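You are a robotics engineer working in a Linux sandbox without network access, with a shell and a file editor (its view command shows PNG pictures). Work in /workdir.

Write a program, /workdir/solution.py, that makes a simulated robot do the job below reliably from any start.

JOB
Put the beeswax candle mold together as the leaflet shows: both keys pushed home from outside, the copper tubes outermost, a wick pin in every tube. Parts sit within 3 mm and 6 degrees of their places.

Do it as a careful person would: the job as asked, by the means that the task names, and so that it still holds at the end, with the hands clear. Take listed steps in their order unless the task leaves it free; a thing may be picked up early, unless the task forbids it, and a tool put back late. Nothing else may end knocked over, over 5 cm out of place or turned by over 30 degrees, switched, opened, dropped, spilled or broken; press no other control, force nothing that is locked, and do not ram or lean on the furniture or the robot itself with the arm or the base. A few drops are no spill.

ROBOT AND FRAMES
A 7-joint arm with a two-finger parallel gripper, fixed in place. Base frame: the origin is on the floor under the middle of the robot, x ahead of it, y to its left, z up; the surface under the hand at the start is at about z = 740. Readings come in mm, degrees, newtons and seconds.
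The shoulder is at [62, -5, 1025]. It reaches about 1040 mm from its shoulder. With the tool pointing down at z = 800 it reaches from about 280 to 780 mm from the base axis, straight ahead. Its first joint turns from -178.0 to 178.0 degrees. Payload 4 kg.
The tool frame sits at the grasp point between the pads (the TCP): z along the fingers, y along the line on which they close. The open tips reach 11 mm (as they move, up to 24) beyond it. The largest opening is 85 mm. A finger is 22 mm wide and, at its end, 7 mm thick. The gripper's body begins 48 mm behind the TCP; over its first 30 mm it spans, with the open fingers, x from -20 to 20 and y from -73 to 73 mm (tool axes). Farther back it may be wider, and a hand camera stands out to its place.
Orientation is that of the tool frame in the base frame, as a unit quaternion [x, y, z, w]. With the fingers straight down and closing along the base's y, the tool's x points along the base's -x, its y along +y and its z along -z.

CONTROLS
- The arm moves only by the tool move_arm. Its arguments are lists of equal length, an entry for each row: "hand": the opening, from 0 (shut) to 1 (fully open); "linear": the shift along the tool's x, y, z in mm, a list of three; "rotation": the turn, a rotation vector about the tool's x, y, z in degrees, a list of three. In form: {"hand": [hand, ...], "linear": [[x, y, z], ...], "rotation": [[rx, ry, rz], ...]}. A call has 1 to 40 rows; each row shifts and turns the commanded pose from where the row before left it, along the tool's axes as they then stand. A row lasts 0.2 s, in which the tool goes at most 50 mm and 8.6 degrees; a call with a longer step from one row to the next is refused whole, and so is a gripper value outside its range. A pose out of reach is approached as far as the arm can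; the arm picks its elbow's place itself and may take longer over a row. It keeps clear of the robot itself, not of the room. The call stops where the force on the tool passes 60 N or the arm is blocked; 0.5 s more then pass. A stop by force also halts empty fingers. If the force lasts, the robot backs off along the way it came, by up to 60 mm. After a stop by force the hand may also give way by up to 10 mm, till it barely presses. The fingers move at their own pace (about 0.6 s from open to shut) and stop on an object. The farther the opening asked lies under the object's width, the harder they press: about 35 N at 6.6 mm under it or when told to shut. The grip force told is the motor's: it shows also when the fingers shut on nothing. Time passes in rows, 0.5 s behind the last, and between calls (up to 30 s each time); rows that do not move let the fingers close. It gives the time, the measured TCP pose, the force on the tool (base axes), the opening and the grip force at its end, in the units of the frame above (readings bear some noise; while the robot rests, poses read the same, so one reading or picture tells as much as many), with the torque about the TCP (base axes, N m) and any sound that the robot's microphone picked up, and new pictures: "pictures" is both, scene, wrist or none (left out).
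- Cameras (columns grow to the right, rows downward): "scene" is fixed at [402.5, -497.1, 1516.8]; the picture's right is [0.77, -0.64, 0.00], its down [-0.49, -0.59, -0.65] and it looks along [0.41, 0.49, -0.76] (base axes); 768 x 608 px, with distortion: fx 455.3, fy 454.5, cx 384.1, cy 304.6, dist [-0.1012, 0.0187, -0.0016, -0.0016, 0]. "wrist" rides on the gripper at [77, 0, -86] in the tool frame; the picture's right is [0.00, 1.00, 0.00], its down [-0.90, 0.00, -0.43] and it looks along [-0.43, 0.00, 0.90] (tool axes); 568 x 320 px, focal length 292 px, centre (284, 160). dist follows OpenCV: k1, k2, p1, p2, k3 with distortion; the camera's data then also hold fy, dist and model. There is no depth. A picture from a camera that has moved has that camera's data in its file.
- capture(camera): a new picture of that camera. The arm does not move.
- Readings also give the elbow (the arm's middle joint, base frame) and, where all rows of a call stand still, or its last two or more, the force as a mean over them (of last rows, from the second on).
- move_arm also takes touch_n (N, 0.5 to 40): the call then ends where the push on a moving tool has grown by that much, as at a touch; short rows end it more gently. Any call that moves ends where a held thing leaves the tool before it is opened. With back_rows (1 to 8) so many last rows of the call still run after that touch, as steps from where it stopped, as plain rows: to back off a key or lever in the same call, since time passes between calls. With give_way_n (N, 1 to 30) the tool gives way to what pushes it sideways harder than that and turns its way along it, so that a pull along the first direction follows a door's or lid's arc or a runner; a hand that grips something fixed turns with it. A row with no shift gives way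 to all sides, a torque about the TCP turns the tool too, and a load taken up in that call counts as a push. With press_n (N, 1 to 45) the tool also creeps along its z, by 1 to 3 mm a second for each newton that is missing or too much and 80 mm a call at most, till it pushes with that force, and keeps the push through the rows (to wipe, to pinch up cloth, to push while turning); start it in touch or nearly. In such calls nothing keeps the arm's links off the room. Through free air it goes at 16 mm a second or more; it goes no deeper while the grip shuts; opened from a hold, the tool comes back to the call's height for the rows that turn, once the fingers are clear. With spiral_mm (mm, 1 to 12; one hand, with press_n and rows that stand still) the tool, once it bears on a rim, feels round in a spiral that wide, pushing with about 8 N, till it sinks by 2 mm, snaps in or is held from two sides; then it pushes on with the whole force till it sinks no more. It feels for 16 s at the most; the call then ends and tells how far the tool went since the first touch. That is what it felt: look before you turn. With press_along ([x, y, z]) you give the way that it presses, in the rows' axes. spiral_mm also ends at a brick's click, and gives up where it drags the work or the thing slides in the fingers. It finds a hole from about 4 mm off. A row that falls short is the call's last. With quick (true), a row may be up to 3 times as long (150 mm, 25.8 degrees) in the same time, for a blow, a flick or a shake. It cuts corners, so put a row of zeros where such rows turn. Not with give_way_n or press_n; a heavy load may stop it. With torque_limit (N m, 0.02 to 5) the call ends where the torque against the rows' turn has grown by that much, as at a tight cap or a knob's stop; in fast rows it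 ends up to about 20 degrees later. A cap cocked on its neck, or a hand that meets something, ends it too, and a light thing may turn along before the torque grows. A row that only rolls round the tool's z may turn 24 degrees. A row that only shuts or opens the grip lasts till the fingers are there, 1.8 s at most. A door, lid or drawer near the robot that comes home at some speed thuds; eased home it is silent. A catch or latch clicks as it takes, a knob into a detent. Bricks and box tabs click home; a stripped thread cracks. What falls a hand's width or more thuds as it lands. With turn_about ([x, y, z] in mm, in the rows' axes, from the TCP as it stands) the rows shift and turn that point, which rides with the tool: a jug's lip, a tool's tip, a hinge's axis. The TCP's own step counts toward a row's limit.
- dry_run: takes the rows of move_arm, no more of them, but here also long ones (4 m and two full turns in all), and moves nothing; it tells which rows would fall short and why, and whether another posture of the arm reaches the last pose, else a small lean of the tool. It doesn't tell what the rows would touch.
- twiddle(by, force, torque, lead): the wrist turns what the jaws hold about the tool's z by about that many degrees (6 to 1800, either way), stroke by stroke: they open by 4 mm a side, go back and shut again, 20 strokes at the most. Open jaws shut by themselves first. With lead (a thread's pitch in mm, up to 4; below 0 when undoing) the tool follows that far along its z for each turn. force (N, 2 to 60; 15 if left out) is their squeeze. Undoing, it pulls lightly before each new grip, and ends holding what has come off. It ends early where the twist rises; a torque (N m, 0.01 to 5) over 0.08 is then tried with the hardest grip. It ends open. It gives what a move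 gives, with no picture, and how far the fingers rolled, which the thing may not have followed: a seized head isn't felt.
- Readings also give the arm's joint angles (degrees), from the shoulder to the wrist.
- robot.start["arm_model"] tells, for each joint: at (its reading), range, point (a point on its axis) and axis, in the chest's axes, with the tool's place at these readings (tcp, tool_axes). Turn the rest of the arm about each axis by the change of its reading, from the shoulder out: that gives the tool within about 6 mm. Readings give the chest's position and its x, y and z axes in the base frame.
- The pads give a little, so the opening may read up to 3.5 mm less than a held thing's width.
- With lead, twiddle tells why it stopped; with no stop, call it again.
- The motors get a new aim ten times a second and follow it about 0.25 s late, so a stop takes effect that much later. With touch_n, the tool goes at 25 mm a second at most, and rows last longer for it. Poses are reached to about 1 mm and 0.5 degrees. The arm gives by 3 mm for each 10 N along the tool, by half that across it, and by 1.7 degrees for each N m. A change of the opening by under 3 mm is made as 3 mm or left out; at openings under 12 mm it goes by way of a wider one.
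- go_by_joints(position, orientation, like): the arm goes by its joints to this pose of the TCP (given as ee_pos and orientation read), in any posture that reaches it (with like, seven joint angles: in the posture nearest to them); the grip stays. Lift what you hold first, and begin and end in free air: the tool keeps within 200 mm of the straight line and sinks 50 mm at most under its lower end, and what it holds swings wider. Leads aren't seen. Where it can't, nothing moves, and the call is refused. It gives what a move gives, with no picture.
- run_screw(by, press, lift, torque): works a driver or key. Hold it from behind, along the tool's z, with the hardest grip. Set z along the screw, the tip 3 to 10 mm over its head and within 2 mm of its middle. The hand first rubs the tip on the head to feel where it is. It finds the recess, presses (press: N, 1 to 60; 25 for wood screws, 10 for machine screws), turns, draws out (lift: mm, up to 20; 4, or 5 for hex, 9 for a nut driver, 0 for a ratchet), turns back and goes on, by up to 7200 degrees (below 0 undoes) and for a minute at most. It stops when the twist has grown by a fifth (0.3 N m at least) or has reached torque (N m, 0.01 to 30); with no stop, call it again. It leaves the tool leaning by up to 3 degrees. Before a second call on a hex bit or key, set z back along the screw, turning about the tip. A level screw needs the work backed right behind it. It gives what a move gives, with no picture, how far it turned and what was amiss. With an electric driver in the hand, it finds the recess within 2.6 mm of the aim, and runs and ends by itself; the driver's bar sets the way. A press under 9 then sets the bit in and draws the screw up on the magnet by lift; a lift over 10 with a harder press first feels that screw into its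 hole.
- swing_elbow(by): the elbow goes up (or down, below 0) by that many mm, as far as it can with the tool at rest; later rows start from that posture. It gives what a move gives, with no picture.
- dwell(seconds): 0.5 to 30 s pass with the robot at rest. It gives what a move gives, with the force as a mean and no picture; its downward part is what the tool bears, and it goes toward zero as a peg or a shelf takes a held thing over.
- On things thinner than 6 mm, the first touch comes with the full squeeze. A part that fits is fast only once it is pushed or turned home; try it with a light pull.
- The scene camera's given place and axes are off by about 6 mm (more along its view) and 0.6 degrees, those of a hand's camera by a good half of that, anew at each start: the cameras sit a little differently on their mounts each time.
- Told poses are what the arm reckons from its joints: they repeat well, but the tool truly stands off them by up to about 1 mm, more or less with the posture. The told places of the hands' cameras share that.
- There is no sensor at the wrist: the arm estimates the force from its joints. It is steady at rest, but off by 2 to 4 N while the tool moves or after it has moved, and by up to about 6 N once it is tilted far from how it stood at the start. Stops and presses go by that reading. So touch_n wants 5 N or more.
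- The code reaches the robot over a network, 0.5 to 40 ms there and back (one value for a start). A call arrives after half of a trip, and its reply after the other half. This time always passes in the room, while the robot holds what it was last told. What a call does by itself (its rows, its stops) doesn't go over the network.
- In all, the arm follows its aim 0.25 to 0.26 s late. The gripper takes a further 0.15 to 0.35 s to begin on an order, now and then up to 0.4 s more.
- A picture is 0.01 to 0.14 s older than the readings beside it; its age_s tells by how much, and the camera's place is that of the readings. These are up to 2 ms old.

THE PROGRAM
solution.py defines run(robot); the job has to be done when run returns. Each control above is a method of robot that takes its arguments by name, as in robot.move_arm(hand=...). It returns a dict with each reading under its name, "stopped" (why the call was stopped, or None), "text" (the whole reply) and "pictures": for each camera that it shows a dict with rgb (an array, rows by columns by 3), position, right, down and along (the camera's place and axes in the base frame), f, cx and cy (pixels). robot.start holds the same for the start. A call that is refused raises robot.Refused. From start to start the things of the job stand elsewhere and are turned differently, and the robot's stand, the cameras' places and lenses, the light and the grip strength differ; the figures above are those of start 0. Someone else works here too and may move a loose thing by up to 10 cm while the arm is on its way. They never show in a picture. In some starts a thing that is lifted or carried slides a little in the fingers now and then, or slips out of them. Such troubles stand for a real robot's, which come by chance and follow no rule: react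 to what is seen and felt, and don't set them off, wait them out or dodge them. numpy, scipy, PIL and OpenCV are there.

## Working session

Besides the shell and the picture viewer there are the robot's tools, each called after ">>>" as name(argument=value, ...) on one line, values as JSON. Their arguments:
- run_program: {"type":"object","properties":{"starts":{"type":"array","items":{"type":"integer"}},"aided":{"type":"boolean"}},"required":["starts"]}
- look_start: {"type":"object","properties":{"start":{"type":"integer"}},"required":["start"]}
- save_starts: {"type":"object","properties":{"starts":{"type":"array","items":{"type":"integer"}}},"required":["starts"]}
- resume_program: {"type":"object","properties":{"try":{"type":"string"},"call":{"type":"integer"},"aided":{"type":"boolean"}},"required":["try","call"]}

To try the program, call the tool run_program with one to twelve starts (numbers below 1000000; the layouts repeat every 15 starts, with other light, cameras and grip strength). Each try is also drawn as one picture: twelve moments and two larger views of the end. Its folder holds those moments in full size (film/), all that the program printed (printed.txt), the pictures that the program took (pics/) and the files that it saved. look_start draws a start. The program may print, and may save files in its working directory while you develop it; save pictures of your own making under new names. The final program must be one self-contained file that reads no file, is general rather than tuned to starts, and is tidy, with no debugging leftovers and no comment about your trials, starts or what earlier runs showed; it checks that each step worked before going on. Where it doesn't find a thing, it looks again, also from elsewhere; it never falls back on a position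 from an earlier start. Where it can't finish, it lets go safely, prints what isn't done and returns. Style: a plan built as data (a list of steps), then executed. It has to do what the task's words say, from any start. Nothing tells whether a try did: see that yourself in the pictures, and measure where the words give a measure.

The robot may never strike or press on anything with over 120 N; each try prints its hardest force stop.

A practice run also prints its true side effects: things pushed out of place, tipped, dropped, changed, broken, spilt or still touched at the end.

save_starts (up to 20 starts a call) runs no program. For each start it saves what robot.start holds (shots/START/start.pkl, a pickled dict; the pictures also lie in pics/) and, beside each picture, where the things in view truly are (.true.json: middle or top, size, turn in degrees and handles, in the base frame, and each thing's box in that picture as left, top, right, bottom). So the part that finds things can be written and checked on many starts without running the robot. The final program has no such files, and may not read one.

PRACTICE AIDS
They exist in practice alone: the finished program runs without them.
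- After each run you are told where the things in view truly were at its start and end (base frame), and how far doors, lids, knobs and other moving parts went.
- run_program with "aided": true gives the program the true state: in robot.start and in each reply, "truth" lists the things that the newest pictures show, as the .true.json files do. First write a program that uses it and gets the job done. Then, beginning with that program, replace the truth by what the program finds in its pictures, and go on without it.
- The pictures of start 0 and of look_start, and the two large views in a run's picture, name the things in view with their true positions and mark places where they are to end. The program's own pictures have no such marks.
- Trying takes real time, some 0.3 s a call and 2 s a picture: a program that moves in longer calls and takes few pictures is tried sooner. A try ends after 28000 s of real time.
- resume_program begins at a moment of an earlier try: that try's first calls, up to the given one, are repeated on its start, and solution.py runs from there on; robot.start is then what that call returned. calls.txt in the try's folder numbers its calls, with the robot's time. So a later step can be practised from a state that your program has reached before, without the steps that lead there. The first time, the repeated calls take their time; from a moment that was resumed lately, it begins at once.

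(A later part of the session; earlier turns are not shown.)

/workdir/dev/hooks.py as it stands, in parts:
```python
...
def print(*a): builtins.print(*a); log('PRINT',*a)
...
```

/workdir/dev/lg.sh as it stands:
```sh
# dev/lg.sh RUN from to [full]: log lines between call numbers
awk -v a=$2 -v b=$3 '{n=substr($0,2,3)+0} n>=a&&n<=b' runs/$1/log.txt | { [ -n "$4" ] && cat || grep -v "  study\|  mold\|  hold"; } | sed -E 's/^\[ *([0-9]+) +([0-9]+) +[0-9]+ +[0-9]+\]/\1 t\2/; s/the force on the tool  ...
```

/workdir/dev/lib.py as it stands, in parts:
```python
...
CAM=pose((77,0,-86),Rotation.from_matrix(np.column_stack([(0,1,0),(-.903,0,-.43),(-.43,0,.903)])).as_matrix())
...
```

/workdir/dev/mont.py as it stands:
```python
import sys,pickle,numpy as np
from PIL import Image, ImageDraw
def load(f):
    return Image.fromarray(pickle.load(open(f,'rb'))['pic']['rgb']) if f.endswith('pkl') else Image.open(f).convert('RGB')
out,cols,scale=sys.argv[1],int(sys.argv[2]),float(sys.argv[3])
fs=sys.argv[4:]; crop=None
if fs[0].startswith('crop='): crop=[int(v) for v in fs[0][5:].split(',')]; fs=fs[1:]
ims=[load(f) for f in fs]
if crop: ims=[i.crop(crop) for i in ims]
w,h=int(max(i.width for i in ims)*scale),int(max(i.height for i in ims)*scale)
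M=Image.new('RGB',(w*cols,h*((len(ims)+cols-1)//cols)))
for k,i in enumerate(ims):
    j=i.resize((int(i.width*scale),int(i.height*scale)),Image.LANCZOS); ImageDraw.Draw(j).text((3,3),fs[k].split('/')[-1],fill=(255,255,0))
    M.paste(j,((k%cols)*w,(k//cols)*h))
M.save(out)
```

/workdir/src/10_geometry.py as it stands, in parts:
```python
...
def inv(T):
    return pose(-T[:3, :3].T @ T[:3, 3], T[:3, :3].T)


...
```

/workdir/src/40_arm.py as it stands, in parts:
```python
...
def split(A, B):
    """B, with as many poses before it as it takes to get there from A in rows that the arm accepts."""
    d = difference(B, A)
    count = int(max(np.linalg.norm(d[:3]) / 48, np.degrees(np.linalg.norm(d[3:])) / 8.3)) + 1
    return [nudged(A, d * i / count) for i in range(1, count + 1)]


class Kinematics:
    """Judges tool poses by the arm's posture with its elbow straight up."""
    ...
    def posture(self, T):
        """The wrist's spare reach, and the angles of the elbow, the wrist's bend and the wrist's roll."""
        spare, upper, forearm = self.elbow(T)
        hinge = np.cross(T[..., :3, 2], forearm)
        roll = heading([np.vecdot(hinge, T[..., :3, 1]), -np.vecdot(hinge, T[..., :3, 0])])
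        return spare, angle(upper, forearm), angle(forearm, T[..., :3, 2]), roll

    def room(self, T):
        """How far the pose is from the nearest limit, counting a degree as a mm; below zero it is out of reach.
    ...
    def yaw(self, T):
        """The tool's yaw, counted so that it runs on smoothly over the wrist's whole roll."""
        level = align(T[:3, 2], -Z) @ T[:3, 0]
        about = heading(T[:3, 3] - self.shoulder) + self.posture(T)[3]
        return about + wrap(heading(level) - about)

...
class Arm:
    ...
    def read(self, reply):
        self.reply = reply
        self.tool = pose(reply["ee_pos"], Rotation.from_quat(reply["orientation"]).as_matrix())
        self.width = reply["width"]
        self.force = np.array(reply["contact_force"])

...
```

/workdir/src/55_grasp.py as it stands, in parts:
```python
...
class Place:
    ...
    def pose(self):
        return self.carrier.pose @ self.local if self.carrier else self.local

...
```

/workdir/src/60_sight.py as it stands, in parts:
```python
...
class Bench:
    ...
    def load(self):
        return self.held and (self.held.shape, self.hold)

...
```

View /workdir/v/a.png

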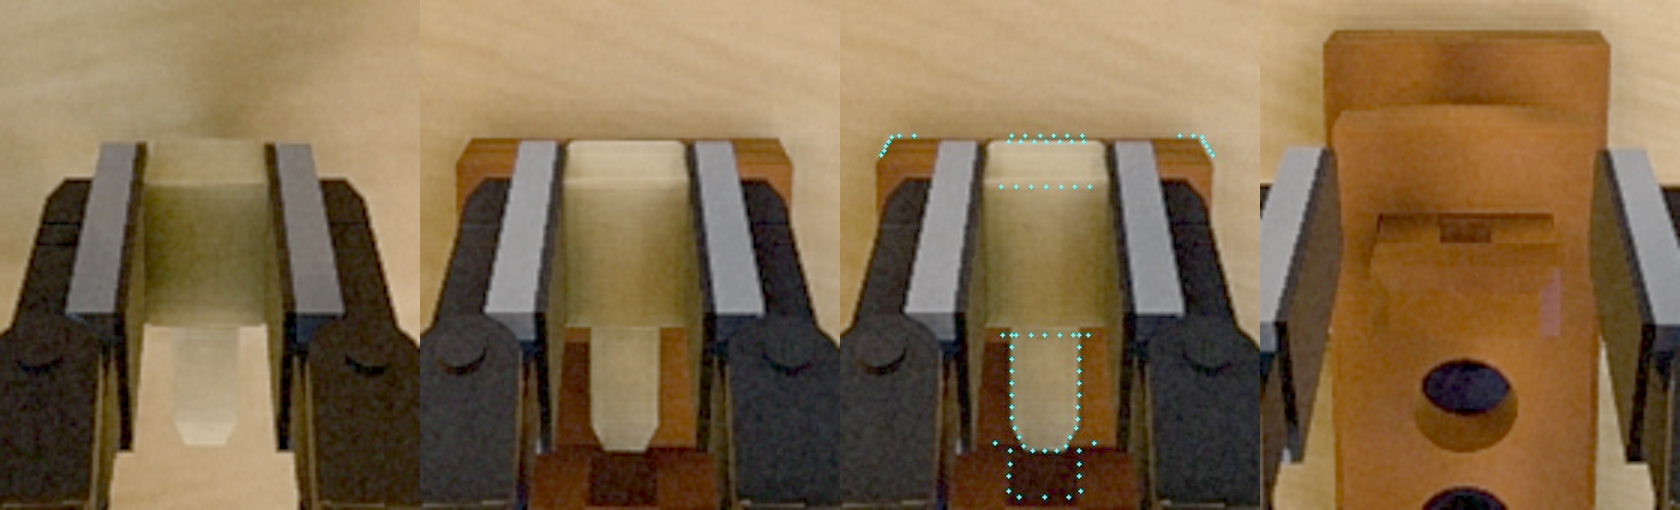

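```bash
cd /workdir; sh dev/lg.sh 020_start76 126 260 | grep -v "SEATED\|insert" | cut -c1-150 | head -48; echo; sh dev/lg.sh 020_start77 0 2000 | grep -B3 -A2 "PRINT" | cut -c1-200 | head -50
```

```text
126 t417 locate key [784.6 312.5 749.5] up [-14.  99.  -1.] moved 165.2 q 0.73
126 t417 SHOVE key [784.6 312.5 749.5] [-2.9 19.8  0. ] [ 0.5 -0.5 -0.7]
132 t438 locate key [796.6 325.5 748.5] up [42. 91.  1.] moved 28.3 q 0.75
132 t438 SHOVE key [796.6 325.5 748.5] [-90.9  41.7   0. ] [ 0.4 -0.  -0.9]
138 t475 locate key [709.  374.  749.2] up [55. 84. -0.] moved 11.4 q 0.68
138 t475 pick key cost 7.2 at (14, 0, 0) w19.6 tilt 34 open 40 room 37 to None [500. 300. 764.]
140 t485 PRINT key 1: the key has moved
149 t516 locate key [783.2 425.1 748.9] up [75. 66.  0.] moved 97.2 q 0.77
149 t516 SHOVE key [783.2 425.1 748.9] [15.1 13.1  0. ] [ 0.4  0.  -0.9]
155 t534 locate key [800.7 436.2 749.2] up [92. 40.  2.] moved 10.9 q 0.73
155 t534 SHOVE key [800.7 436.2 749.2] [-18.3  -8.1   0. ] [ 0.5  0.2 -0.8]
161 t556 locate key [779.6 427.  749.1] up [90. 45.  0.] moved 4.7 q 0.72
161 t556 SHOVE key [779.6 427.  749.1] [17.9  8.9  0. ] [ 0.4  0.  -0.9]
167 t571 locate key [801.5 434.1 749.2] up [99. 16.  2.] moved 11.6 q 0.74
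167 t571 SHOVE key [801.5 434.1 749.2] [-19.8  -3.1   0. ] [ 0.6  0.1 -0.8]
173 t592 locate key [777.9 429.3 749.4] up [97. 24.  1.] moved 6.2 q 0.7
173 t592 SHOVE key [777.9 429.3 749.4] [19.4  4.7  0. ] [ 0.4  0.1 -0.9]
177 t606 ===== key 2
179 t612 locate key [570.3 400.9 750.5] up [ -0.  -1. 100.] moved 1.2 q 0.7
179 t612 pick key cost 0.2 at (16.5, 0, 0) w18 tilt 1 open 38 room 44 to base [487.4 167.5 862.7]
184 t622 put cost 0.1 tilt 0 open 38 early 0 room 35 on base
195 t648   squeezed
197 t652 ===== check of the keys
197 t652 ===== key 1
200 t661 locate key [795.6 432.8 748.5] up [99. 15.  1.] moved 4.5 q 0.75
200 t661 SHOVE key [795.6 432.8 748.5] [-19.8  -3.    0. ] [ 0.6  0.1 -0.8]
206 t681 locate key [770.2 429.2 748.9] up [97. 23.  6.] moved 8.1 q 0.69
206 t681 SHOVE key [770.2 429.2 748.9] [19.5  4.7  0. ] [ 0.4 -0.  -0.9]
212 t698 locate key [782.  431.  748.7] up [99. 16.  1.] moved 9.2 q 0.73
212 t698 SHOVE key [782.  431.  748.7] [-19.7  -3.3   0. ] [ 0.6  0.1 -0.8]
215 t711    reply stopped in row 9: TOUCH |  F [-1.6  0.  -0.5] w 0.0
218 t720 locate key [781.9 430.3 749.1] up [99. 16.  0.] moved 0.9 q 0.73
218 t720 SHOVE key [781.9 430.3 749.1] [-19.7  -3.3   0. ] [ 0.6  0.1 -0.8]
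221 t731    reply stopped in row 9: TOUCH |  F [-1.7  0.5 -0.6] w 0.0
224 t741 locate key [781.9 430.4 749.1] up [99. 17.  0.] moved 0.1 q 0.76
224 t741 SHOVE key [781.9 430.4 749.1] [-19.7  -3.3   0. ] [ 0.6  0.1 -0.8]
227 t752    reply stopped in row 10: TOUCH |  F [ 1.1 -0.3 -1.1] w 0.0
230 t761 locate key [782.  430.4 748.9] up [99. 16.  0.] moved 0.3 q 0.77
230 t761 SHOVE key [782.  430.4 748.9] [-19.7  -3.3   0. ] [ 0.6  0.1 -0.8]
233 t772    reply stopped in row 10: TOUCH |  F [-0.4 -0.5 -0.9] w 0.0
236 t782 locate key [781.9 430.7 749.2] up [99. 16.  0.] moved 0.5 q 0.75
236 t782 SHOVE key [781.9 430.7 749.2] [-19.7  -3.3   0. ] [ 0.6  0.1 -0.8]
239 t793    reply stopped in row 11: TOUCH |  F [-0.5  0.1 -1.6] w 0.0
242 t802 locate key [781.1 430.5 748.9] up [98. 17.  1.] moved 1.2 q 0.74
242 t802 SHOVE key [781.1 430.5 748.9] [-19.7  -3.5   0. ] [ 0.6  0.1 -0.8]
248 t824 locate key [759.5 424.7 748.9] up [96. 29.  1.] moved 5.5 q 0.74
248 t824 SHOVE key [759.5 424.7 748.9] [19.1  5.8  0. ] [ 0.4 -0.  -0.9]
254 t839 locate key [780.9 428.5 748.9] up [100.   6.   1.] moved 8.8 q 0.77

66 t230 pick top cost 0.8 at (0, 0, 0) w56 tilt 10 open 76 room 30 to base [614.7 192.  845.5]
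71 t240 put cost 0.5 tilt 15 open 76 early 0 room 48 on base
73 t249    reply None | OOR: row 9 (row 9: joint 6, 7 at its end (1 is at the shoulder); short by 2.0 mm and 7.0 degrees) F [ 2.1  0.1 -0.9] w 55.9
73 t249 PRINT top: the arm stopped on its way: fell short
74 t250    reply None | OOR: row 3 (row 3: joint 6, 7 at its end (1 is at the shoulder); short by 12.0 mm and 0.0 degrees) F [ 0.2 -1.7 -2.9] w 55.9
74 t250 put cost 0.5 tilt 15 open 76 early 0 room 48 on base
75 t251    reply None | OOR: row 1 F [-0.5 -1.8 -2.3] w 55.9
78 t260    reply None | OOR: row 9 (row 9: joint 7 at its end (1 is at the shoulder); short by 3.0 mm and 6.0 degrees) F [ 1.  -1.3  0.1] w 55.9
78 t260 PRINT top: the arm stopped on its way: fell short
79 t261    reply None | OOR: row 3 (row 3: joint 6, 7 at its end (1 is at the shoulder); short by 12.0 mm and 0.0 degrees) F [-0.7  0.4  0.4] w 55.9
79 t261 SET ASIDE
--
84 t274    reply stopped in row 29: TOUCH |  F [0.8 0.7 1.9] w 55.9
87 t279    reply None | OOR: row 1 F [-1.1 -1.   0.7] w 69.6
88 t281    reply None | OOR: row 8 (row 8: joint 6, 7 at its end (1 is at the shoulder); short by 24.0 mm and 1.0 degrees) F [-0.8  0.9 -1.6] w 69.6
88 t281 PRINT top: the arm stopped on its way: fell short
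90 t283    reply None | OOR: row 1 (row 1: joint 6, 7 at its end (1 is at the shoulder); short by 6.0 mm and 0.0 degrees) F [-0.4 -0.1 -2.5] w 79.7
91 t284    reply None | OOR: row 1 F [-0.4 -0.1 -2.5] w 79.7
92 t285    reply None | OOR: row 2 (row 2: joint 6, 7 at its end (1 is at the shoulder); short by 20.0 mm and 1.0 degrees) F [-0.7  0.1 -0.8] w 79.7
92 t285 PRINT top: the arm stopped on its way: fell short
94 t286    reply None | OOR: row 1 (row 1: joint 6, 7 at its end (1 is at the shoulder); short by 6.0 mm and 0.0 degrees) F [-1.  -0.3 -0.6] w 85.2
116 t367 survey [-1.2 -1.3  5.5] [0.1 0.  0.3] {}
--
320 t1027 locate pin [ 577.2 -134.7  804.3] up [ -0.  -0. 100.] moved 0.8 q 0.62
320 t1027 pick pin cost 0.2 at (0, 0, 48) w14.8 tilt 0 open 35 room 43 to base [603.6 239.7 834.5]
326 t1042 STRESS DROP pin [ 583.7  -35.2 1025.2]
328 t1044 PRINT wick pin 2: the pin slipped out of the fingers
335 t1065 locate pin [575.1  22.9 754.3] up [  7.  98. -16.] moved 131.9 q 0.63
335 t1065 SHOVE pin [575.1  22.9 754.3] [-44.9   3.1   0. ] [ 0.2  0.2 -1. ]
--
439 t1429 SEATED pin 0.74 [ 1.6 -0.4  0.3] 0.0 0.2
439 t1429 SEATED pin 0.7 [ 0.3 -0.8 -0. ] 0.0 -1.3
439 t1429 SEATED pin 0.72 [ 0.6 -0.1 -0.2] 0.0 -0.2
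440 t1432 PRINT The mold is assembled.
```

```bash
cd /workdir; sh dev/lg.sh 020_start79 0 2000 | grep -v " SEATED\|insert short -\|insert short 0\|locate.*moved [0-3]\.\|put cost" | cut -c1-150 | head -120
```

```text
23 t92 survey [-2.5  0.9 -3.3] [-0.   0.2 -0.1] {}
23 t92 ===== sealing strip
25 t131 pick strip cost 1.0 at (0, 0, 4) w30 tilt 0 open 50 room 21 to base [486.4 223.4 764. ]
38 t167 ===== end 1
41 t179 pick end cost 0.2 at (0, 0, 48) w14 tilt 0 open 34 room 41 to base [590.1 166.8 813.5]
53 t207 ===== end 2
55 t214 pick end cost 0.9 at (0, 0, 48) w14 tilt 15 open 34 room 44 to base [382.8 280.3 813.5]
66 t242 ===== top
68 t252 pick top cost 1.9 at (-20, 0, 0) w56 tilt 10 open 76 room 18 to base [486.7 223.2 845.5]
81 t289 ===== key 1
83 t296 pick key cost 0.5 at (16.5, 0, 0) w18 tilt 0 open 38 room 40 to base [595.1 164.6 862.7]
91 t316   insert short 1.1 F [ 1.4 -0.6  3.9] [ 1.1 -0.1 -1.6] [0.1 0.3 0.2]
100 t335   squeezed
102 t340 ===== key 2
104 t347 pick key cost 3.9 at (16.5, 0, 0) w18 tilt 25 open 38 room 8 to base [379.2 282.2 862.7]
121 t389   squeezed
123 t395 ===== check of the keys
127 t406 ===== tube 1
129 t416 pick copper cost 0.7 at (0, 0, 47) w28.4 tilt 0 open 48 room 16 to base [556.7 185.6 812.5]
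143 t456 pick copper cost 0.6 at (0, 0, 47) w28.4 tilt 1 open 48 room 42 to base [557.1 185.2 812.5]
154 t484 ===== tube 2
156 t492 pick pewter cost 0.6 at (0, 0, 47) w28.4 tilt 0 open 48 room 20 to base [528.8 200.6 812.5]
163 t511   insert short 1.1 F [-0.4  0.6  5. ] [ 0.3 -0.4 -1.1] [-0.1  0.1  0. ]
167 t520 ===== tube 3
169 t526 pick pewter cost 0.4 at (0, 0, 47) w28.4 tilt 0 open 48 room 27 to base [500.8 215.8 812.5]
180 t554 ===== tube 4
183 t564 pick pewter cost 0.3 at (0, 0, 47) w28.4 tilt 0 open 48 room 31 to base [472.7 231.1 812.5]
194 t593 ===== tube 5
196 t601 pick pewter cost 6.4 at (0, 0, 47) w28.4 tilt 42 open 48 room 7 to base [444.3 246.8 812.5]
203 t625    reply stopped in row 8: TOUCH |  F [ 0.6  0.4 -0.7] w 28.8
203 t625   insert short 70.7 F [ 0.6  0.4 -0.7] [ 33.2   0.2 -62.5] [-0.1  0.   0. ]
205 t629    reply stopped in row 10: TOUCH |  F [-0.9  0.6  2.3] w 28.8
205 t629   insert short 55.0 F [-0.9  0.6  2.3] [ 26.1  -0.1 -48.5] [ 0.1 -0.1 -0.4]
207 t634    reply stopped in row 10: TOUCH |  F [-0.8  1.4  1.7] w 28.8
207 t634   insert short 55.1 F [-0.8  1.4  1.7] [ 27.8  -0.2 -47.7] [0.1 0.3 0.2]
210 t640    reply stopped in row 6: TOUCH |  F [ 1.2 -0.4 -0.5] w 28.8
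210 t640   insert short 81.8 F [ 1.2 -0.4 -0.5] [ 33.8   0.6 -74.5] [ 0.2 -0.  -0.3]
213 t646    reply stopped in row 10: TOUCH |  F [ 2.6 -0.6  1.5] w 28.8
213 t646   insert short 55.0 F [ 2.6 -0.6  1.5] [ 33.3   1.1 -44.8] [-0.2  0.5  0.5]
216 t652    reply stopped in row 9: TOUCH |  F [-0.3  0.1  0.5] w 27.6
216 t652   insert short 66.8 F [-0.3  0.1  0.5] [ 41.    0.1 -52.9] [0.2 0.5 0.4]
231 t700 PRINT tube 5: the pewter is not where it was
255 t773 survey [-2.1  0.9 -2.9] [-0.1  0.1 -0.1] {}
261 t814 PRINT tube 5: the pewter is not where it was
286 t892 survey [-1.8  0.8 -2.6] [-0.   0.1 -0.2] {}
291 t931 PRINT tube 5: the pewter is not where it was
316 t1017 survey [-2.2  1.2 -3.2] [-0.   0.1 -0.1] {}
321 t1056 PRINT tube 5: the pewter is not where it was
346 t1142 survey [-2.3  1.2 -3. ] [ 0.   0.1 -0.1] {}
348 t1173 locate pewter [437.6 229.3 816.3] up [ -6. -15. -99.] moved 112.2 q 0.45
348 t1173 PRINT tube 5: the pewter cannot be grasped where it is
348 t1173 ===== tube 6
350 t1208 pick copper cost 5.8 at (0, 0, 47) w28.4 tilt 30 open 35 room 19 to None [ 460.  -280.   751.7]
355 t1226    reply stopped in row 4: the held thing left the tool |  F [-0.3 -1.7  1. ] w 16.8
355 t1226 PRINT tube 6: the copper slipped out of the fingers
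362 t1248 locate copper [406.2  46.2 750.8] up [-99.  10.   6.] moved 80.1 q 0.71
362 t1248 pick copper cost 9.1 at (0, 0, 47) w28.4 tilt 19 open 40 room 1 to rack [ 381.2 -147.1  801.9]
375 t1286 pick copper cost 0.6 at (0, 0, 47) w28.4 tilt 0 open 48 room 20 to base [416.2 261.8 812.5]
382 t1310    reply stopped in row 20: TOUCH |  F [-1.2  0.5  1.7] w 27.6
386 t1320 ===== tube 5
393 t1353 locate pewter [438.9 324.6 751.3] up [-72.  69.   6.] moved 145.2 q 0.8
393 t1353 pick pewter cost 5.9 at (0, 0, 47) w28.4 tilt 42 open 35 room 29 to base [444.1 247.2 812.5]
405 t1394 ===== wick pin 1
407 t1403 pick pin cost 0.1 at (0, 0, 48) w14.8 tilt 0 open 35 room 35 to base [555.9 185.7 834.5]
418 t1430 ===== wick pin 2
420 t1437 pick pin cost 0.2 at (0, 0, 48) w14.8 tilt 0 open 35 room 36 to base [528.6 200.7 834.5]
426 t1450 STRESS DROP pin [ 525.3  -48.5 1016.7]
428 t1452 PRINT wick pin 2: the pin slipped out of the fingers
435 t1475 PRINT wick pin 2: the pin is not where it was
439 t1483 pick pin cost 0.2 at (0, 0, 48) w14.8 tilt 0 open 35 room 38 to base [528.6 200.7 834.5]
450 t1512 ===== wick pin 3
452 t1519 pick pin cost 0.1 at (0, 0, 48) w14.8 tilt 0 open 35 room 42 to base [500.6 215.9 834.5]
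463 t1544 ===== wick pin 4
465 t1551 pick pin cost 0.2 at (0, 0, 48) w14.8 tilt 0 open 35 room 43 to base [472.1 231.5 834.5]
472 t1571   insert short 1.1 F [-0.1  0.9  5.5] [-0.6 -0.7 -1.1] [ 0.1  0.1 -0. ]
476 t1578 ===== wick pin 5
478 t1586 pick pin cost 0.2 at (0, 0, 48) w14.8 tilt 0 open 35 room 45 to base [444.1 246.9 834.5]
489 t1614 ===== wick pin 6
512 t1694 survey [-2.4  1.1 -3.2] [-0.   0.1 -0.2] {}
515 t1718 pick pin cost 1.8 at (0, 0, 48) w14.8 tilt 8 open 35 room 28 to None [ 460.  -280.   754.5]
526 t1747 locate pin [ 460.2 -279.7  757. ] up [-95. -23. -22.] moved 6.7 q 0.56
526 t1747 pick pin cost 2.7 at (0, 0, 48) w14.8 tilt 12 open 35 room 10 to None [ 460.  -280.   754.5]
537 t1769 locate pin [ 459.7 -280.1  756.2] up [-95. -23. -20.] moved 5.1 q 0.54
537 t1769 pick pin cost 2.6 at (0, 0, 48) w14.8 tilt 12 open 35 room 11 to None [ 460.  -280.   754.5]
548 t1790 locate pin [ 460.1 -279.6  755.9] up [-95. -23. -20.] moved 4.9 q 0.6
548 t1790 pick pin cost 2.7 at (0, 0, 48) w14.8 tilt 12 open 35 room 10 to None [ 460.  -280.   754.5]
559 t1812 pick pin cost 2.6 at (0, 0, 48) w14.8 tilt 11 open 35 room 11 to None [ 460.  -280.   754.5]
570 t1834 pick pin cost 2.6 at (0, 0, 48) w14.8 tilt 11 open 35 room 11 to None [ 460.  -280.   754.5]
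581 t1855 locate pin [ 459.5 -280.2  756.5] up [-95. -23. -21.] moved 5.8 q 0.59
581 t1855 pick pin cost 2.6 at (0, 0, 48) w14.8 tilt 12 open 35 room 10 to None [ 460.  -280.   754.5]
592 t1876 pick pin cost 2.4 at (0, 0, 48) w14.8 tilt 9 open 35 room 12 to None [ 460.  -280.   754.5]
603 t1899 pick pin cost 2.6 at (0, 0, 48) w14.8 tilt 11 open 35 room 12 to None [ 460.  -280.   754.5]
614 t1920 locate pin [ 460.6 -280.   756.1] up [-95. -22. -20.] moved 4.9 q 0.61
614 t1920 pick pin cost 2.6 at (0, 0, 48) w14.8 tilt 11 open 35 room 11 to None [ 460.  -280.   754.5]
623 t1938 ===== last check
623 t1938 ===== wick pin 6
625 t1943 locate pin [ 459.4 -280.3  756.2] up [-95. -23. -20.] moved 5.4 q 0.59
625 t1943 pick pin cost 2.6 at (0, 0, 48) w14.8 tilt 12 open 35 room 10 to None [ 460.  -280.   754.5]
636 t1964 locate pin [ 460.1 -280.6  755.6] up [-95. -23. -19.] moved 4.2 q 0.52
636 t1964 pick pin cost 2.6 at (0, 0, 48) w14.8 tilt 11 open 35 room 11 to None [ 460.  -280.   754.5]
647 t1986 pick pin cost 2.4 at (0, 0, 48) w14.8 tilt 10 open 35 room 11 to None [ 460.  -280.   754.5]
658 t2008 pick pin cost 2.6 at (0, 0, 48) w14.8 tilt 11 open 35 room 11 to None [ 460.  -280.   754.5]
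669 t2030 pick pin cost 2.4 at (0, 0, 48) w14.8 tilt 9 open 35 room 11 to None [ 460.  -280.   754.5]
680 t2051 locate pin [ 459.6 -280.   756.2] up [-95. -23. -21.] moved 5.5 q 0.56
680 t2051 pick pin cost 2.7 at (0, 0, 48) w14.8 tilt 12 open 35 room 11 to None [ 460.  -280.   754.5]
691 t2073 locate pin [ 459.5 -280.3  756.8] up [-95. -23. -20.] moved 5.7 q 0.57
691 t2073 pick pin cost 2.5 at (0, 0, 48) w14.8 tilt 11 open 35 room 11 to None [ 460.  -280.   754.5]
702 t2094 pick pin cost 2.5 at (0, 0, 48) w14.8 tilt 10 open 35 room 10 to None [ 460.  -280.   754.5]
713 t2117 locate pin [ 459.8 -279.6  756.4] up [-95. -23. -21.] moved 6.0 q 0.58
713 t2117 pick pin cost 2.7 at (0, 0, 48) w14.8 tilt 12 open 35 room 10 to None [ 460.  -280.   754.5]
724 t2139 locate pin [ 459.5 -279.9  756.7] up [-95. -23. -21.] moved 6.1 q 0.61
724 t2139 pick pin cost 2.6 at (0, 0, 48) w14.8 tilt 12 open 35 room 11 to None [ 460.  -280.   754.5]
733 t2156 ===== last check
733 t2156 ===== wick pin 6
735 t2161 locate pin [ 459.9 -280.   755.6] up [-95. -23. -20.] moved 4.3 q 0.52
735 t2161 pick pin cost 2.6 at (0, 0, 48) w14.8 tilt 11 open 35 room 10 to None [ 460.  -280.   754.5]
746 t2183 locate pin [ 459.1 -280.3  755.7] up [-95. -23. -20.] moved 4.9 q 0.59
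746 t2183 pick pin cost 2.7 at (0, 0, 48) w14.8 tilt 12 open 35 room 11 to None [ 460.  -280.   754.5]
757 t2205 locate pin [ 459.9 -280.2  756.7] up [-95. -23. -20.] moved 5.5 q 0.51
757 t2205 pick pin cost 2.5 at (0, 0, 48) w14.8 tilt 11 open 35 room 10 to None [ 460.  -280.   754.5]
```

```bash
cd /workdir; for d in runs/0{08,09,10,11,12,13,14,15,16,17,18,20}_*; do [ -f $d/log.txt ] || continue; echo "$(basename $d) $(grep -a -c 'left the tool' $d/log.txt) $(grep -a -A2 'left the tool' $d/log.txt | grep -a -o 'row [0-9]*\|the [a-z]* slipped' | tr '\n' ' ') | moved: $(grep -a -o 'the [a-z]* has moved' $d/log.txt | awk '{print $2}' | tr '\n' ' ') | $(tail -1 $d/printed.txt | cut -c1-50)"; done; cat runs/020_start77/pics/051_wrist.json | head -c 600; python -c "
import pickle;s=pickle.load(open('shots/0/start.pkl','rb'));print(s['arm_model']['range'])"
```

```text
011_start39 0  | moved:  | <run_path>.Trouble: no grasp
012_start39 0  | moved:  | <run_path>.Trouble: the key has moved
013_start39 0  | moved: key  | not done: key 1
014_start39 0  | moved: key  | not done: key 2
015_start39 0  | moved: key  | key 1: the key has moved
016_start47 5 row 15 row 15 the pewter slipped row 6 row 6 the pewter slipped row 6 the pin slipped  | moved:  | Not done: wick pin 6
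016_start59 0  | moved:  | Not done: wick pin 3, wick pin 6
017_start51 1 row 5 the pin slipped  | moved:  | The mold is assembled.
017_start52 0  | moved:  | The mold is assembled.
017_start54 0  | moved:  | The mold is assembled.
017_start58 0  | moved:  | The mold is assembled.
018_start60 0  | moved:  | 
018_start61 0  | moved:  | 
018_start62 0  | moved:  | 
018_start63 0  | moved:  | 
018_start64 0  | moved:  | 
018_start65 0  | moved:  | Not done: wick pin 6, last check
018_start68 2 row 5 the key slipped row 5 the pewter slipped  | moved:  | The mold is assembled.
018_start70 1 row 5 the copper slipped  | moved: strip  | Not done: tube 4, tube 5, wick pin 1, wick pin 2, 
018_start71 0  | moved:  | 
018_start72 0  | moved:  | 
018_start74 0  | moved:  | 
020_start75 0  | moved:  | Not done: wick pin 6, last check
020_start76 0  | moved: key  | Not done: key 1, check of the keys, tube 1, tube 2
020_start77 0  | moved:  | The mold is assembled.
020_start79 1 row 4 the copper slipped  | moved:  | Not done: wick pin 6, last check
020_start85 0  | moved:  | Not done: wick pin 2, last check
[[-175.0, 175.0], [-126.0, 126.0], [-175.0, 175.0], [2.0, 145.0], [-175.0, 175.0], [-117.0, 117.0], [-175.0, 175.0]]cat: runs/020_start77/pics/051_wrist.json: No such file or directory
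```

```bash
cd /workdir; sh dev/lg.sh 020_start85 0 2000 | grep -v " SEATED\|insert short -\|insert short 0\|locate.*moved [0-3]\.\|put cost" | cut -c1-150 | sed -n 18,70p; sh dev/lg.sh 020_start79 196 217 full | cut -c1-150
```

```text
130 t397 pick copper cost 0.3 at (0, 0, 47) w28.4 tilt 1 open 48 room 37 to base [508.3  56.7 812.5]
141 t428 ===== tube 2
143 t436 pick pewter cost 0.3 at (0, 0, 47) w28.4 tilt 0 open 48 room 41 to base [529.1  31.9 812.5]
154 t466 ===== tube 3
156 t473 pick pewter cost 0.3 at (0, 0, 47) w28.4 tilt 0 open 48 room 47 to base [550.2   8.5 812.5]
163 t494    reply stopped in row 20: TOUCH |  F [-0.3  0.9  1.9] w 28.9
167 t503 ===== tube 4
169 t511 pick pewter cost 8.2 at (0, 0, 47) w28.4 tilt 12 open 48 room 30 to base [571.5 -15.5 812.5]
180 t546 ===== tube 5
182 t562 SHOVE pewter [ 700.  -342.5  750.8] [  1.9 -29.9   0. ] [-0.2 -0.7 -0.7]
188 t612 locate pewter [ 700.3 -360.6  751.5] up [  8. -99.   7.] moved 12.0 q 0.83
188 t612 pick pewter cost 11.4 at (0, 0, 47) w28.4 tilt 27 open 48 room 22 to base [593.  -39.3 812.5]
199 t654 ===== tube 6
201 t661 locate copper [ 608.4 -448.8  750.7] up [98. 17.  6.] moved 6.9 q 0.85
201 t661 pick copper cost 1.1 at (0, 0, 47) w28.4 tilt 19 open 48 room 42 to None [ 460.  -100.   751.7]
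213 t698 pick copper cost 6.6 at (0, 0, 47) w28.4 tilt 42 open 48 room 2 to base [614.2 -63.5 812.5]
225 t738 ===== wick pin 1
227 t744 pick pin cost 0.2 at (0, 0, 48) w14.8 tilt 0 open 35 room 46 to base [507.2  56.3 834.5]
234 t765   insert short 2.3 F [-0.2  3.   8. ] [-0.7  0.4 -2.3] [ 0.3 -0.   0.1]
238 t772 ===== wick pin 2
240 t779 pick pin cost 0.2 at (0, 0, 48) w14.8 tilt 0 open 35 room 47 to base [527.9  32.6 834.5]
246 t792 STRESS DROP pin [ 555.8 -140.7 1015.7]
248 t795 PRINT wick pin 2: the pin slipped out of the fingers
255 t821 locate pin [ 721.2 -126.1  766.8] up [-89. -19. -42.] moved 232.5 q 0.65
255 t821 PRINT wick pin 2: the pin cannot be grasped where it is
255 t821 ===== wick pin 3
257 t856 pick pin cost 0.2 at (0, 0, 48) w14.8 tilt 0 open 35 room 43 to base [549.1   8.7 834.5]
268 t886 ===== wick pin 4
271 t895 pick pin cost 0.2 at (0, 0, 48) w14.8 tilt 0 open 35 room 41 to base [571.6 -15.5 834.5]
283 t924 ===== wick pin 5
285 t931 pick pin cost 0.2 at (0, 0, 48) w14.8 tilt 0 open 35 room 37 to base [591.6 -39.1 834.5]
292 t950    reply stopped in row 19: TOUCH |  F [-0.6  0.8  3.7] w 15.0
296 t957 ===== wick pin 6
298 t964 pick pin cost 0.3 at (0, 0, 48) w14.8 tilt 0 open 35 room 27 to base [613.4 -63.8 834.5]
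309 t991 ===== last check
309 t991 ===== wick pin 2
311 t1002 PRINT wick pin 2: the pin cannot be grasped where it is
311 t1002 ===== last check
311 t1002 ===== wick pin 2
313 t1037 PRINT wick pin 2: the pin cannot be grasped where it is
313 t1037 ===== last check
313 t1037 ===== wick pin 2
315 t1073 PRINT wick pin 2: the pin cannot be grasped where it is
315 t1073 ===== last check
316 t1105 PRINT Not done: wick pin 2, last check
196 t601   study pewter 0.81 [ 0.   0.1 -0.7] [ 1.  -0.5  0.1]
196 t601 locate pewter [ 512.7 -225.3  751.3] up [-99.  -9.   6.] moved 1.3 q 0.81
196 t601 pick pewter cost 6.4 at (0, 0, 47) w28.4 tilt 42 open 48 room 7 to base [444.3 246.8 812.5]
198 t609   study pewter 0.72 [ 0.3 -0.3  0. ] [-0.   0.2 -0. ]
201 t614   hold [22, 23, 40, 42, 8] [12.  -0.1  9.9] [-0.  16.9 -0. ] w 28.8
201 t614 put cost 1.4 tilt 28 open 48 early 4.5 room 30 on base
202 t623   hold [60, 68, 40, 52, 66] [ 0.5 -0.4 -0. ] [-0.   0.4 -0. ] w 28.8
202 t623   mold 0.66 [0. 0. 0.] [ 0.   0.  -0.1]
203 t625    reply stopped in row 8: TOUCH |  F [ 0.6  0.4 -0.7] w 28.8
203 t625   insert short 70.7 F [ 0.6  0.4 -0.7] [ 33.2   0.2 -62.5] [-0.1  0.   0. ]
204 t626   hold [67, 69, 51, 64, 69] [-0.3  0.1 -0.1] [ 0.  -0.7  0. ] w 28.8
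204 t626   mold 0.63 [-0.1  0.1  0. ] [ 0.  0. -0.]
205 t629    reply stopped in row 10: TOUCH |  F [-0.9  0.6  2.3] w 28.8
205 t629   insert short 55.0 F [-0.9  0.6  2.3] [ 26.1  -0.1 -48.5] [ 0.1 -0.1 -0.4]
206 t631   hold [56, 60, 39, 51, 26] [0.6 0.2 0.8] [0.  0.5 0. ] w 28.8
206 t631   mold 0.64 [0.  0.2 0. ] [0. 0. 0.]
207 t634    reply stopped in row 10: TOUCH |  F [-0.8  1.4  1.7] w 28.8
207 t634   insert short 55.1 F [-0.8  1.4  1.7] [ 27.8  -0.2 -47.7] [0.1 0.3 0.2]
208 t636   hold [55, 56, 54, 36, 57] [ 2.1 -0.1  1.7] [-0.   2.6 -0. ] w 28.8
208 t636   mold 0.49 [-0.4 -0.3  0. ] [ 0.  0. -0.]
209 t638   hold [61, 61, 48, 52, 61] [-0.2 -0.1  0.1] [-0.  -0.1 -0. ] w 28.8
209 t638   mold 0.51 [0.  0.2 0. ] [ 0.  0. -0.]
210 t640    reply stopped in row 6: TOUCH |  F [ 1.2 -0.4 -0.5] w 28.8
210 t640   insert short 81.8 F [ 1.2 -0.4 -0.5] [ 33.8   0.6 -74.5] [ 0.2 -0.  -0.3]
211 t641   hold [48, 49, 31, 35, 37] [-0.6 -0.1 -0.2] [-0. -1.  0.] w 28.8
211 t641   mold 0.61 [ 0.3 -0.   0. ] [ 0.  0. -0.]
212 t643   hold [50, 49, 36, 49, 35] [-0.1 -0.  -0. ] [-0.  -0.1  0. ] w 28.8
212 t643   mold 0.59 [ 0.2 -0.2  0. ] [ 0.  0. -0.]
213 t646    reply stopped in row 10: TOUCH |  F [ 2.6 -0.6  1.5] w 28.8
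213 t646   insert short 55.0 F [ 2.6 -0.6  1.5] [ 33.3   1.1 -44.8] [-0.2  0.5  0.5]
214 t648   hold [20, 20, 20, 12, 12] [-16.4   0.1   6.9] [ -0. -15.  -0.] w 28.1
214 t648   mold 0.57 [0.1 0.1 0. ] [0.  0.  0.1]
215 t650   hold [32, 31, 21, 26, 8] [0.1 0.  0. ] [0. 0. 0.] w 28.1
215 t650   mold 0.66 [-0.5 -0.2  0. ] [0.  0.  0.1]
216 t652    reply stopped in row 9: TOUCH |  F [-0.3  0.1  0.5] w 27.6
216 t652   insert short 66.8 F [-0.3  0.1  0.5] [ 41.    0.1 -52.9] [0.2 0.5 0.4]
217 t654   hold [23, 24, 17, 18, 7] [0.1 0.  0.2] [-0.   0.4 -0. ] w 27.6
217 t654   mold 0.67 [-0.2 -0.1  0. ] [ 0.   0.  -0.1]
```

```bash
cd /workdir; P=runs/020_start79; python dev/mont.py v/a.png 4 0.75 crop=300,0,840,640 $P/o201_hold.jpg $P/o202_hold.jpg $P/o204_hold.jpg $P/o206_hold.jpg $P/o209_hold.jpg $P/o212_hold.jpg $P/o214_hold.jpg $P/o217_hold.jpg
```

```text
(no output)
```

View /workdir/v/a.png

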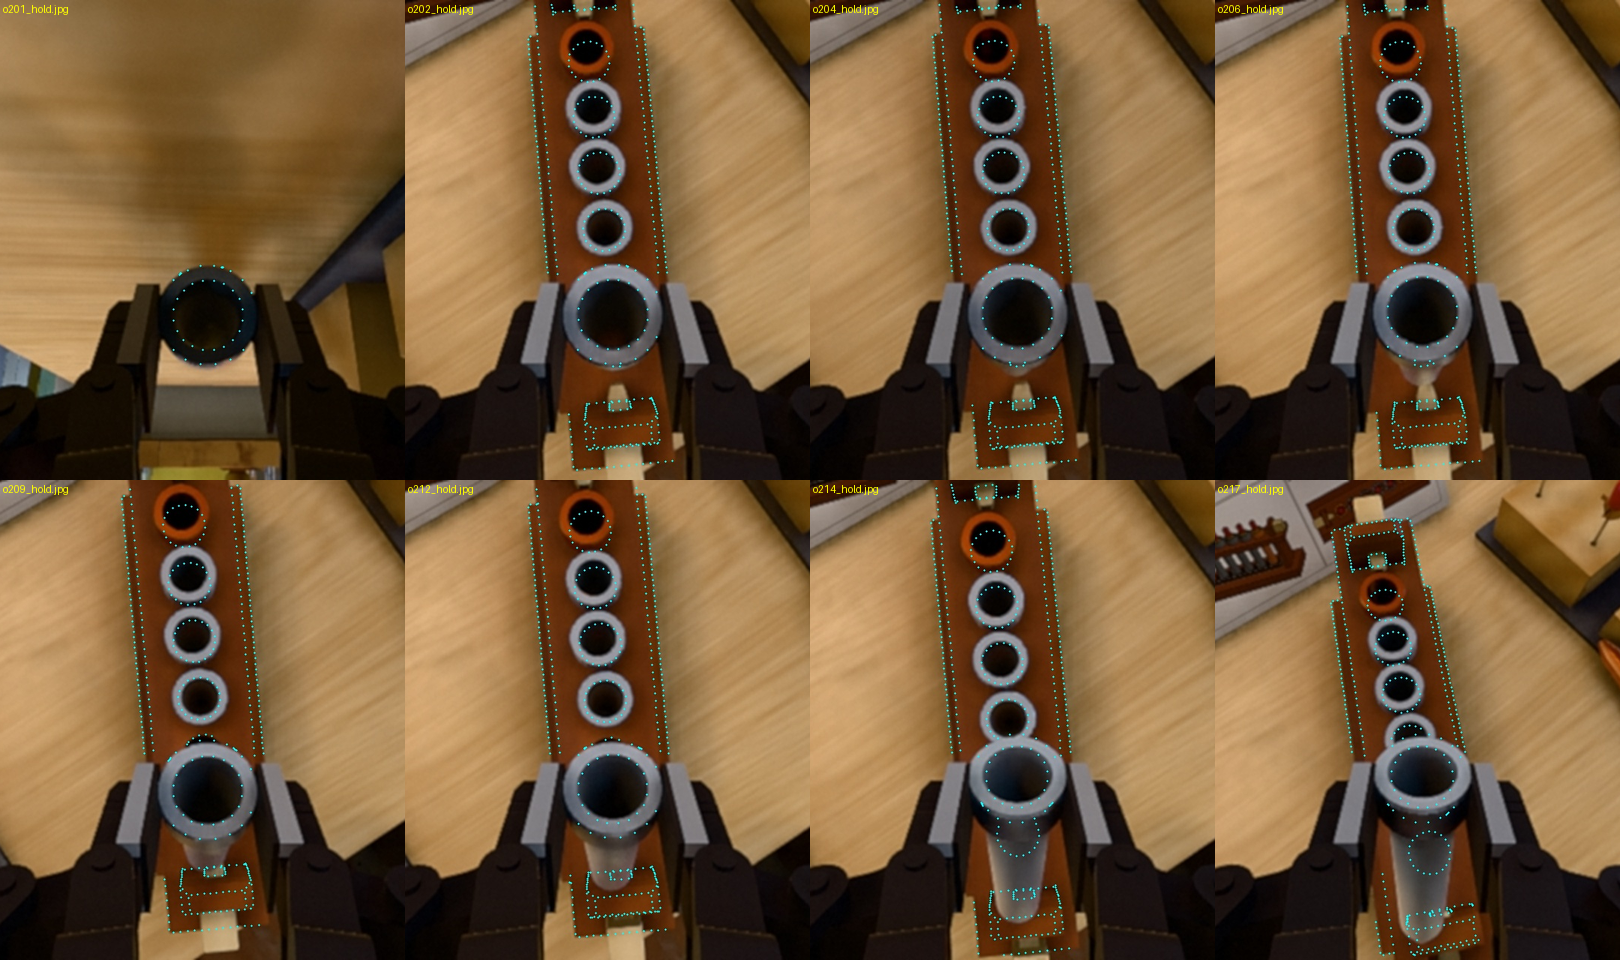

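```bash
cd /workdir; cat dev/lib.py | head -40; cat > dev/post.py <<'E'
# python dev/post.py RUN from to : modelled posture at the pictures
exec(open('/workdir/dev/lib.py').read())
K=Kinematics(pickle.load(open('/workdir/shots/0/start.pkl','rb')))
for f in sorted(glob.glob(f'/workdir/runs/{sys.argv[1]}/pics/*_wrist.json')):
    n=int(os.path.basename(f).split('_')[0])
    if int(sys.argv[2])<=n<=int(sys.argv[3]):
        j=json.load(open(f)); T=pose(j['position'],np.column_stack([j['right'],j['down'],j['along']]))@inv(CAM); print(n,T[:3,3].round(),'z',T[:3,2].round(2),'post',np.round(K.posture(T)),'room',round(K.room(T)),'yaw',round(K.yaw(T)))
E
python dev/post.py 020_start77 80 112; sh dev/lg.sh 020_start77 64 76 full | cut -c1-150; sed -n 66,76p runs/020_start77/calls.txt
```

```text
import glob,pickle,sys,time,os
from PIL import Image
for _f in sorted(glob.glob('/workdir/src/*.py')): exec(compile(open(_f).read(),_f,'exec'))
np.set_printoptions(precision=2,suppress=True,linewidth=170)
def sv(s): return pickle.load(open(sorted(glob.glob(f'/workdir/runs/*_start{s}/survey.pkl'))[-1],'rb'))
def mkview(r,mount,cam='wrist'):
    return View(r['pictures'][cam],pose(r['ee_pos'],Rotation.from_quat(r['orientation']).as_matrix()),r['width'],mount)
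def save(ims,f='/workdir/v/a.png',cols=2):
    h=max(i.shape[0] for i in ims);w=max(i.shape[1] for i in ims); M=np.zeros((h*((len(ims)+cols-1)//cols),w*cols,3),np.uint8)
    for k,i in enumerate(ims): M[k//cols*h:k//cols*h+i.shape[0],k%cols*w:k%cols*w+i.shape[1]]=i
    Image.fromarray(M).save(f)
def overlay(v,bodies,scale=2,crop=None,fingers=False,free=False):
    im=cv2.resize(v.rgb,None,fx=scale,fy=scale,interpolation=cv2.INTER_CUBIC)
    for k,(sh,T) in enumerate(bodies):
        cov=np.full(v.rgb.shape[:2],FAR) if free else v.cover([b for j,b in enumerate(bodies) if j!=k])
        for u in (v.edges(sh,T,cov)[1]+.5)*scale-.5:
            if np.abs(u).max()<5000: cv2.circle(im,(int(round(u[0])),int(round(u[1]))),1 if scale>1.6 else 0,(0,255,255),-1)
    if fingers:
        m=cv2.resize((v.render([(finger_shape(round(v.width)),v.tool)])<FAR).astype(np.uint8),None,fx=scale,fy=scale)
        im[cv2.morphologyEx(m,cv2.MORPH_GRADIENT,np.ones((2,2)))>0]=(255,0,255)
    if crop is not None: im=im[int(crop[1]*scale):int(crop[3]*scale),int(crop[0]*scale):int(crop[2]*scale)]
    return im
GOOD=[15,16,19,20,21,22,23,24,25,26,27,28,29]
KIND={'mold base':'base','sealing strip':'strip','mold end':'end','mold top':'top','locking key':'key','pewter tube':'pewter','copper tube':'copper','wick pin':'pin'}
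def truths(replies):
    out=[]
    for r in replies:
        for t in r.get('truth') or []:
            if t['name'] in KIND and not any(o['name']==t['name'] and np.linalg.norm(np.subtract(o['centre'],t['centre']))<8 for o in out): out.append(t)
    return out
def true_bodies(tr):
    """rough poses from truth lists: [(kind,T,exact)]"""
    out=[]
    for t in tr:
        k=KIND[t['name']]; T=flat(*t['centre'],t['yaw']); out.append((k,T,t['tilt']))
    e=[T for k,T,_ in out if k=='end']
    if len(e)==2:
        yaw=heading(e[0][:3,0])+90; c=(e[0][:3,3]+e[1][:3,3])/2-turn(Z,yaw)@[45,-72,0]; out.append(('tray',flat(c[0],c[1],740,yaw),0))
    p=np.array([T[:3,3] for k,T,_ in out if k=='pin'])
    if len(p)>=4:
80 [639.  78. 916.] z [ 0.25  0.06 -0.97] post [196.  87.  45.   9.] room 31 yaw 14
81 [596.  40. 893.] z [ 0.3   0.35 -0.89] post [263. 102.  38.  46.] room 24 yaw 8
82 [562. 103. 868.] z [ 0.67 -0.32 -0.67] post [ 374.  123.   41. -111.] room 16 yaw 14
85 [372. 628. 868.] z [ 0.75 -0.18 -0.63] post [  45.   41.   82. -138.] room 29 yaw -41
86 [473. 585. 928.] z [ 0.17  0.06 -0.98] post [  33.   35.   79. -115.] room 25 yaw -57
88 [497. 595. 814.] z [ 0.17  0.05 -0.99] post [ 32.  34.  71. -37.] room 24 yaw 22
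92 [498. 594. 790.] z [ 0.17  0.05 -0.98] post [ 36.  37.  67. -37.] room 28 yaw 22
93 [611. 223. 929.] z [ 0.08 -0.14 -0.99] post [109.  64.  72. -13.] room 39 yaw 16
94 [611. 205. 935.] z [ 0.01  0.04 -1.  ] post [115.  66.  71.  38.] room 40 yaw 56
96 [610. 205. 957.] z [ 0.01  0.04 -1.  ] post [108.  64.  74.  37.] room 37 yaw 56
98 [609. 223. 931.] z [ 0.08 -0.13 -0.99] post [110.  64.  72. -14.] room 39 yaw 16
100 [611. 207. 936.] z [ 0.01  0.05 -1.  ] post [115.  66.  71.  38.] room 40 yaw 57
101 [608. 208. 958.] z [ 0.01  0.05 -1.  ] post [108.  64.  74.  38.] room 37 yaw 57
104 [594. 234. 956.] z [ 0.02  0.14 -0.99] post [125.  69.  69.  43.] room 42 yaw 61
106 [480.  78. 955.] z [ 0.02  0.14 -0.99] post [257. 100.  58.  61.] room 39 yaw 61
109 [482.  77. 839.] z [ 0.02  0.14 -0.99] post [302. 109.  39.  66.] room 25 yaw 61
112 [ 519.  108. 1058.] z [-0.05  0.07 -1.  ] post [144.  74.  84.  50.] room 27 yaw 59
66 t230   study top 0.85 [-1.4 -0.8  0.7] [0.2 0.2 0. ]
66 t230 locate top [500.1 594.8 759.3] up [  7.   4. 100.] moved 2.0 q 0.85
66 t230 pick top cost 0.8 at (0, 0, 0) w56 tilt 10 open 76 room 30 to base [614.7 192.  845.5]
68 t235   study top 0.81 [ 0.5 -0.1 -0.1] [ 0.1 -0.2 -0. ]
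71 t240   hold [69, 69, 69, 69, 66] [-0. -0.  0.] [ 0.  -0.1 -0.1] w 55.9
71 t240 put cost 0.5 tilt 15 open 76 early 0 room 48 on base
72 t245   mold 0.75 [ 0.  -0.4  0. ] [0.  0.  0.1]
73 t249    reply None | OOR: row 9 (row 9: joint 6, 7 at its end (1 is at the shoulder); short by 2.0 mm and 7.0 degrees) F [ 2.1  0.1 -0.9] w 55.9
73 t249 PRINT top: the arm stopped on its way: fell short
74 t250    reply None | OOR: row 3 (row 3: joint 6, 7 at its end (1 is at the shoulder); short by 12.0 mm and 0.0 degrees) F [ 0.2 -1.7 -2.9] w 55.9
74 t250 put cost 0.5 tilt 15 open 76 early 0 room 48 on base
75 t251    reply None | OOR: row 1 F [-0.5 -1.8 -2.3] w 55.9
76 t254   mold 0.74 [-0.2  0.1  0. ] [0. 0. 0.]
66 229.5 s move_arm
67 231.5 s move_arm
68 235.1 s move_arm
69 237.6 s move_arm
70 238.8 s move_arm
71 240.3 s move_arm
72 245.4 s move_arm
73 248.6 s move_arm
74 249.7 s move_arm
75 250.8 s swing_elbow
76 253.6 s move_arm
```

```bash
cd /workdir; python dev/post.py 020_start75 385 420; sed -n 303,316p runs/020_start75/calls.txt; grep -a -h "OOR\|out of reach" runs/0{16,17,18,20}*/log.txt | grep -a -o "joint [0-9, ]* at its end\|would meet[a-z ']*" | sort | uniq -c
```

```text
386 [ 480.  540. 1080.] z [ 0.32  0.16 -0.93] post [ 55.  45.  76. -31.] room 35 yaw 27
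387 [ 489.  289. 1079.] z [ 0.3   0.08 -0.95] post [184.  84.  63. -26.] room 43 yaw 15
388 [ 504.   40. 1079.] z [ 0.26  0.01 -0.97] post [226.  94.  63.  -4.] room 18 yaw 2
389 [ 494. -230. 1079.] z [ 0.29 -0.06 -0.96] post [200.  88.  63.  22.] room 34 yaw -12
391 [ 599. -330. 1080.] z [ 0.61 -0.18 -0.77] post [204.  89.  36.  36.] room 22 yaw -17
392 [ 609.  -60. 1080.] z [ 0.62 -0.03 -0.79] post [267. 102.  30.   9.] room 16 yaw -3
393 [ 599.  200. 1080.] z [ 0.62  0.11 -0.78] post [250.  99.  32. -28.] room 18 yaw 10
394 [ 568.  449. 1080.] z [ 0.59  0.25 -0.77] post [161.  78.  41. -41.] room 27 yaw 22
395 [513. 147. 942.] z [ 0.47 -0.08 -0.88] post [336. 116.  29. -31.] room 15 yaw 28
396 [516.  55. 933.] z [ 0.45  0.35 -0.82] post [375. 124.  29.  92.] room 15 yaw 30
397 [618.  39. 945.] z [-0.04  0.45 -0.89] post [124.  68.  78.  71.] room 33 yaw 53
398 [616. 135. 962.] z [-0.02  0.   -1.  ] post [106.  63.  78.  36.] room 33 yaw 49
399 [ 631. -165. 1022.] z [-0.02  0.01 -1.  ] post [59. 47. 91. 65.] room 20 yaw 49
400 [596. -73. 998.] z [ 0.05 -0.32 -0.94] post [151.  76.  72.  71.] room 39 yaw 81
401 [ 519. -234. 1006.] z [ 0.33  0.29 -0.9 ] post [187.  85.  68. 138.] room 34 yaw 85
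402 [ 525. -282.  994.] z [ 0.35  0.46 -0.82] post [138.  72.  80. 119.] room 31 yaw 60
403 [636. 336. 980.] z [-0.2   0.5  -0.84] post [38. 37. 90. 72.] room 21 yaw 87
404 [520. 448. 999.] z [ 0.23  0.09 -0.97] post [101.  61.  67.  38.] room 44 yaw 88
405 [414. 396. 940.] z [ 0.67  0.27 -0.7 ] post [365. 122.  29. -80.] room 15 yaw 68
406 [414. 396. 940.] z [ 0.67  0.27 -0.7 ] post [364. 122.  29. -79.] room 15 yaw 68
409 [414. 396. 940.] z [ 0.67  0.27 -0.7 ] post [364. 122.  29. -80.] room 15 yaw 68
412 [ 480.  540. 1079.] z [ 0.32  0.16 -0.93] post [ 55.  45.  76. -31.] room 35 yaw 27
413 [ 489.  290. 1080.] z [ 0.29  0.08 -0.95] post [180.  83.  64. -26.] room 44 yaw 14
414 [ 504.   40. 1080.] z [ 0.26  0.01 -0.97] post [225.  93.  64.  -4.] room 18 yaw 2
415 [ 494. -230. 1081.] z [ 0.28 -0.06 -0.96] post [199.  87.  63.  22.] room 33 yaw -11
416 [ 599. -331. 1080.] z [ 0.61 -0.18 -0.77] post [205.  89.  35.  37.] room 21 yaw -17
417 [ 610.  -60. 1081.] z [ 0.62 -0.04 -0.79] post [266. 102.  30.   8.] room 16 yaw -3
418 [ 599.  200. 1080.] z [ 0.62  0.11 -0.78] post [251.  99.  32. -28.] room 18 yaw 10
419 [ 570.  450. 1080.] z [ 0.59  0.24 -0.77] post [158.  78.  41. -41.] room 27 yaw 22
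420 [513. 147. 942.] z [ 0.47 -0.08 -0.88] post [337. 116.  29. -32.] room 15 yaw 28
303 912.8 s move_arm
304 915.9 s move_arm
305 920.6 s move_arm
306 924.1 s move_arm
307 926.1 s move_arm
308 927.8 s swing_elbow
309 934.6 s move_arm
310 937.1 s move_arm
311 938.2 s move_arm
312 940.5 s move_arm
313 946.4 s move_arm
314 947.1 s move_arm
315 948.0 s swing_elbow
316 949.0 s move_arm
     19 joint 1 at its end
      4 joint 1, 6 at its end
      5 joint 1, 6, 7 at its end
      1 joint 4 at its end
     12 joint 6, 7 at its end
      1 joint 7 at its end
      6 would meet the robot's body
```

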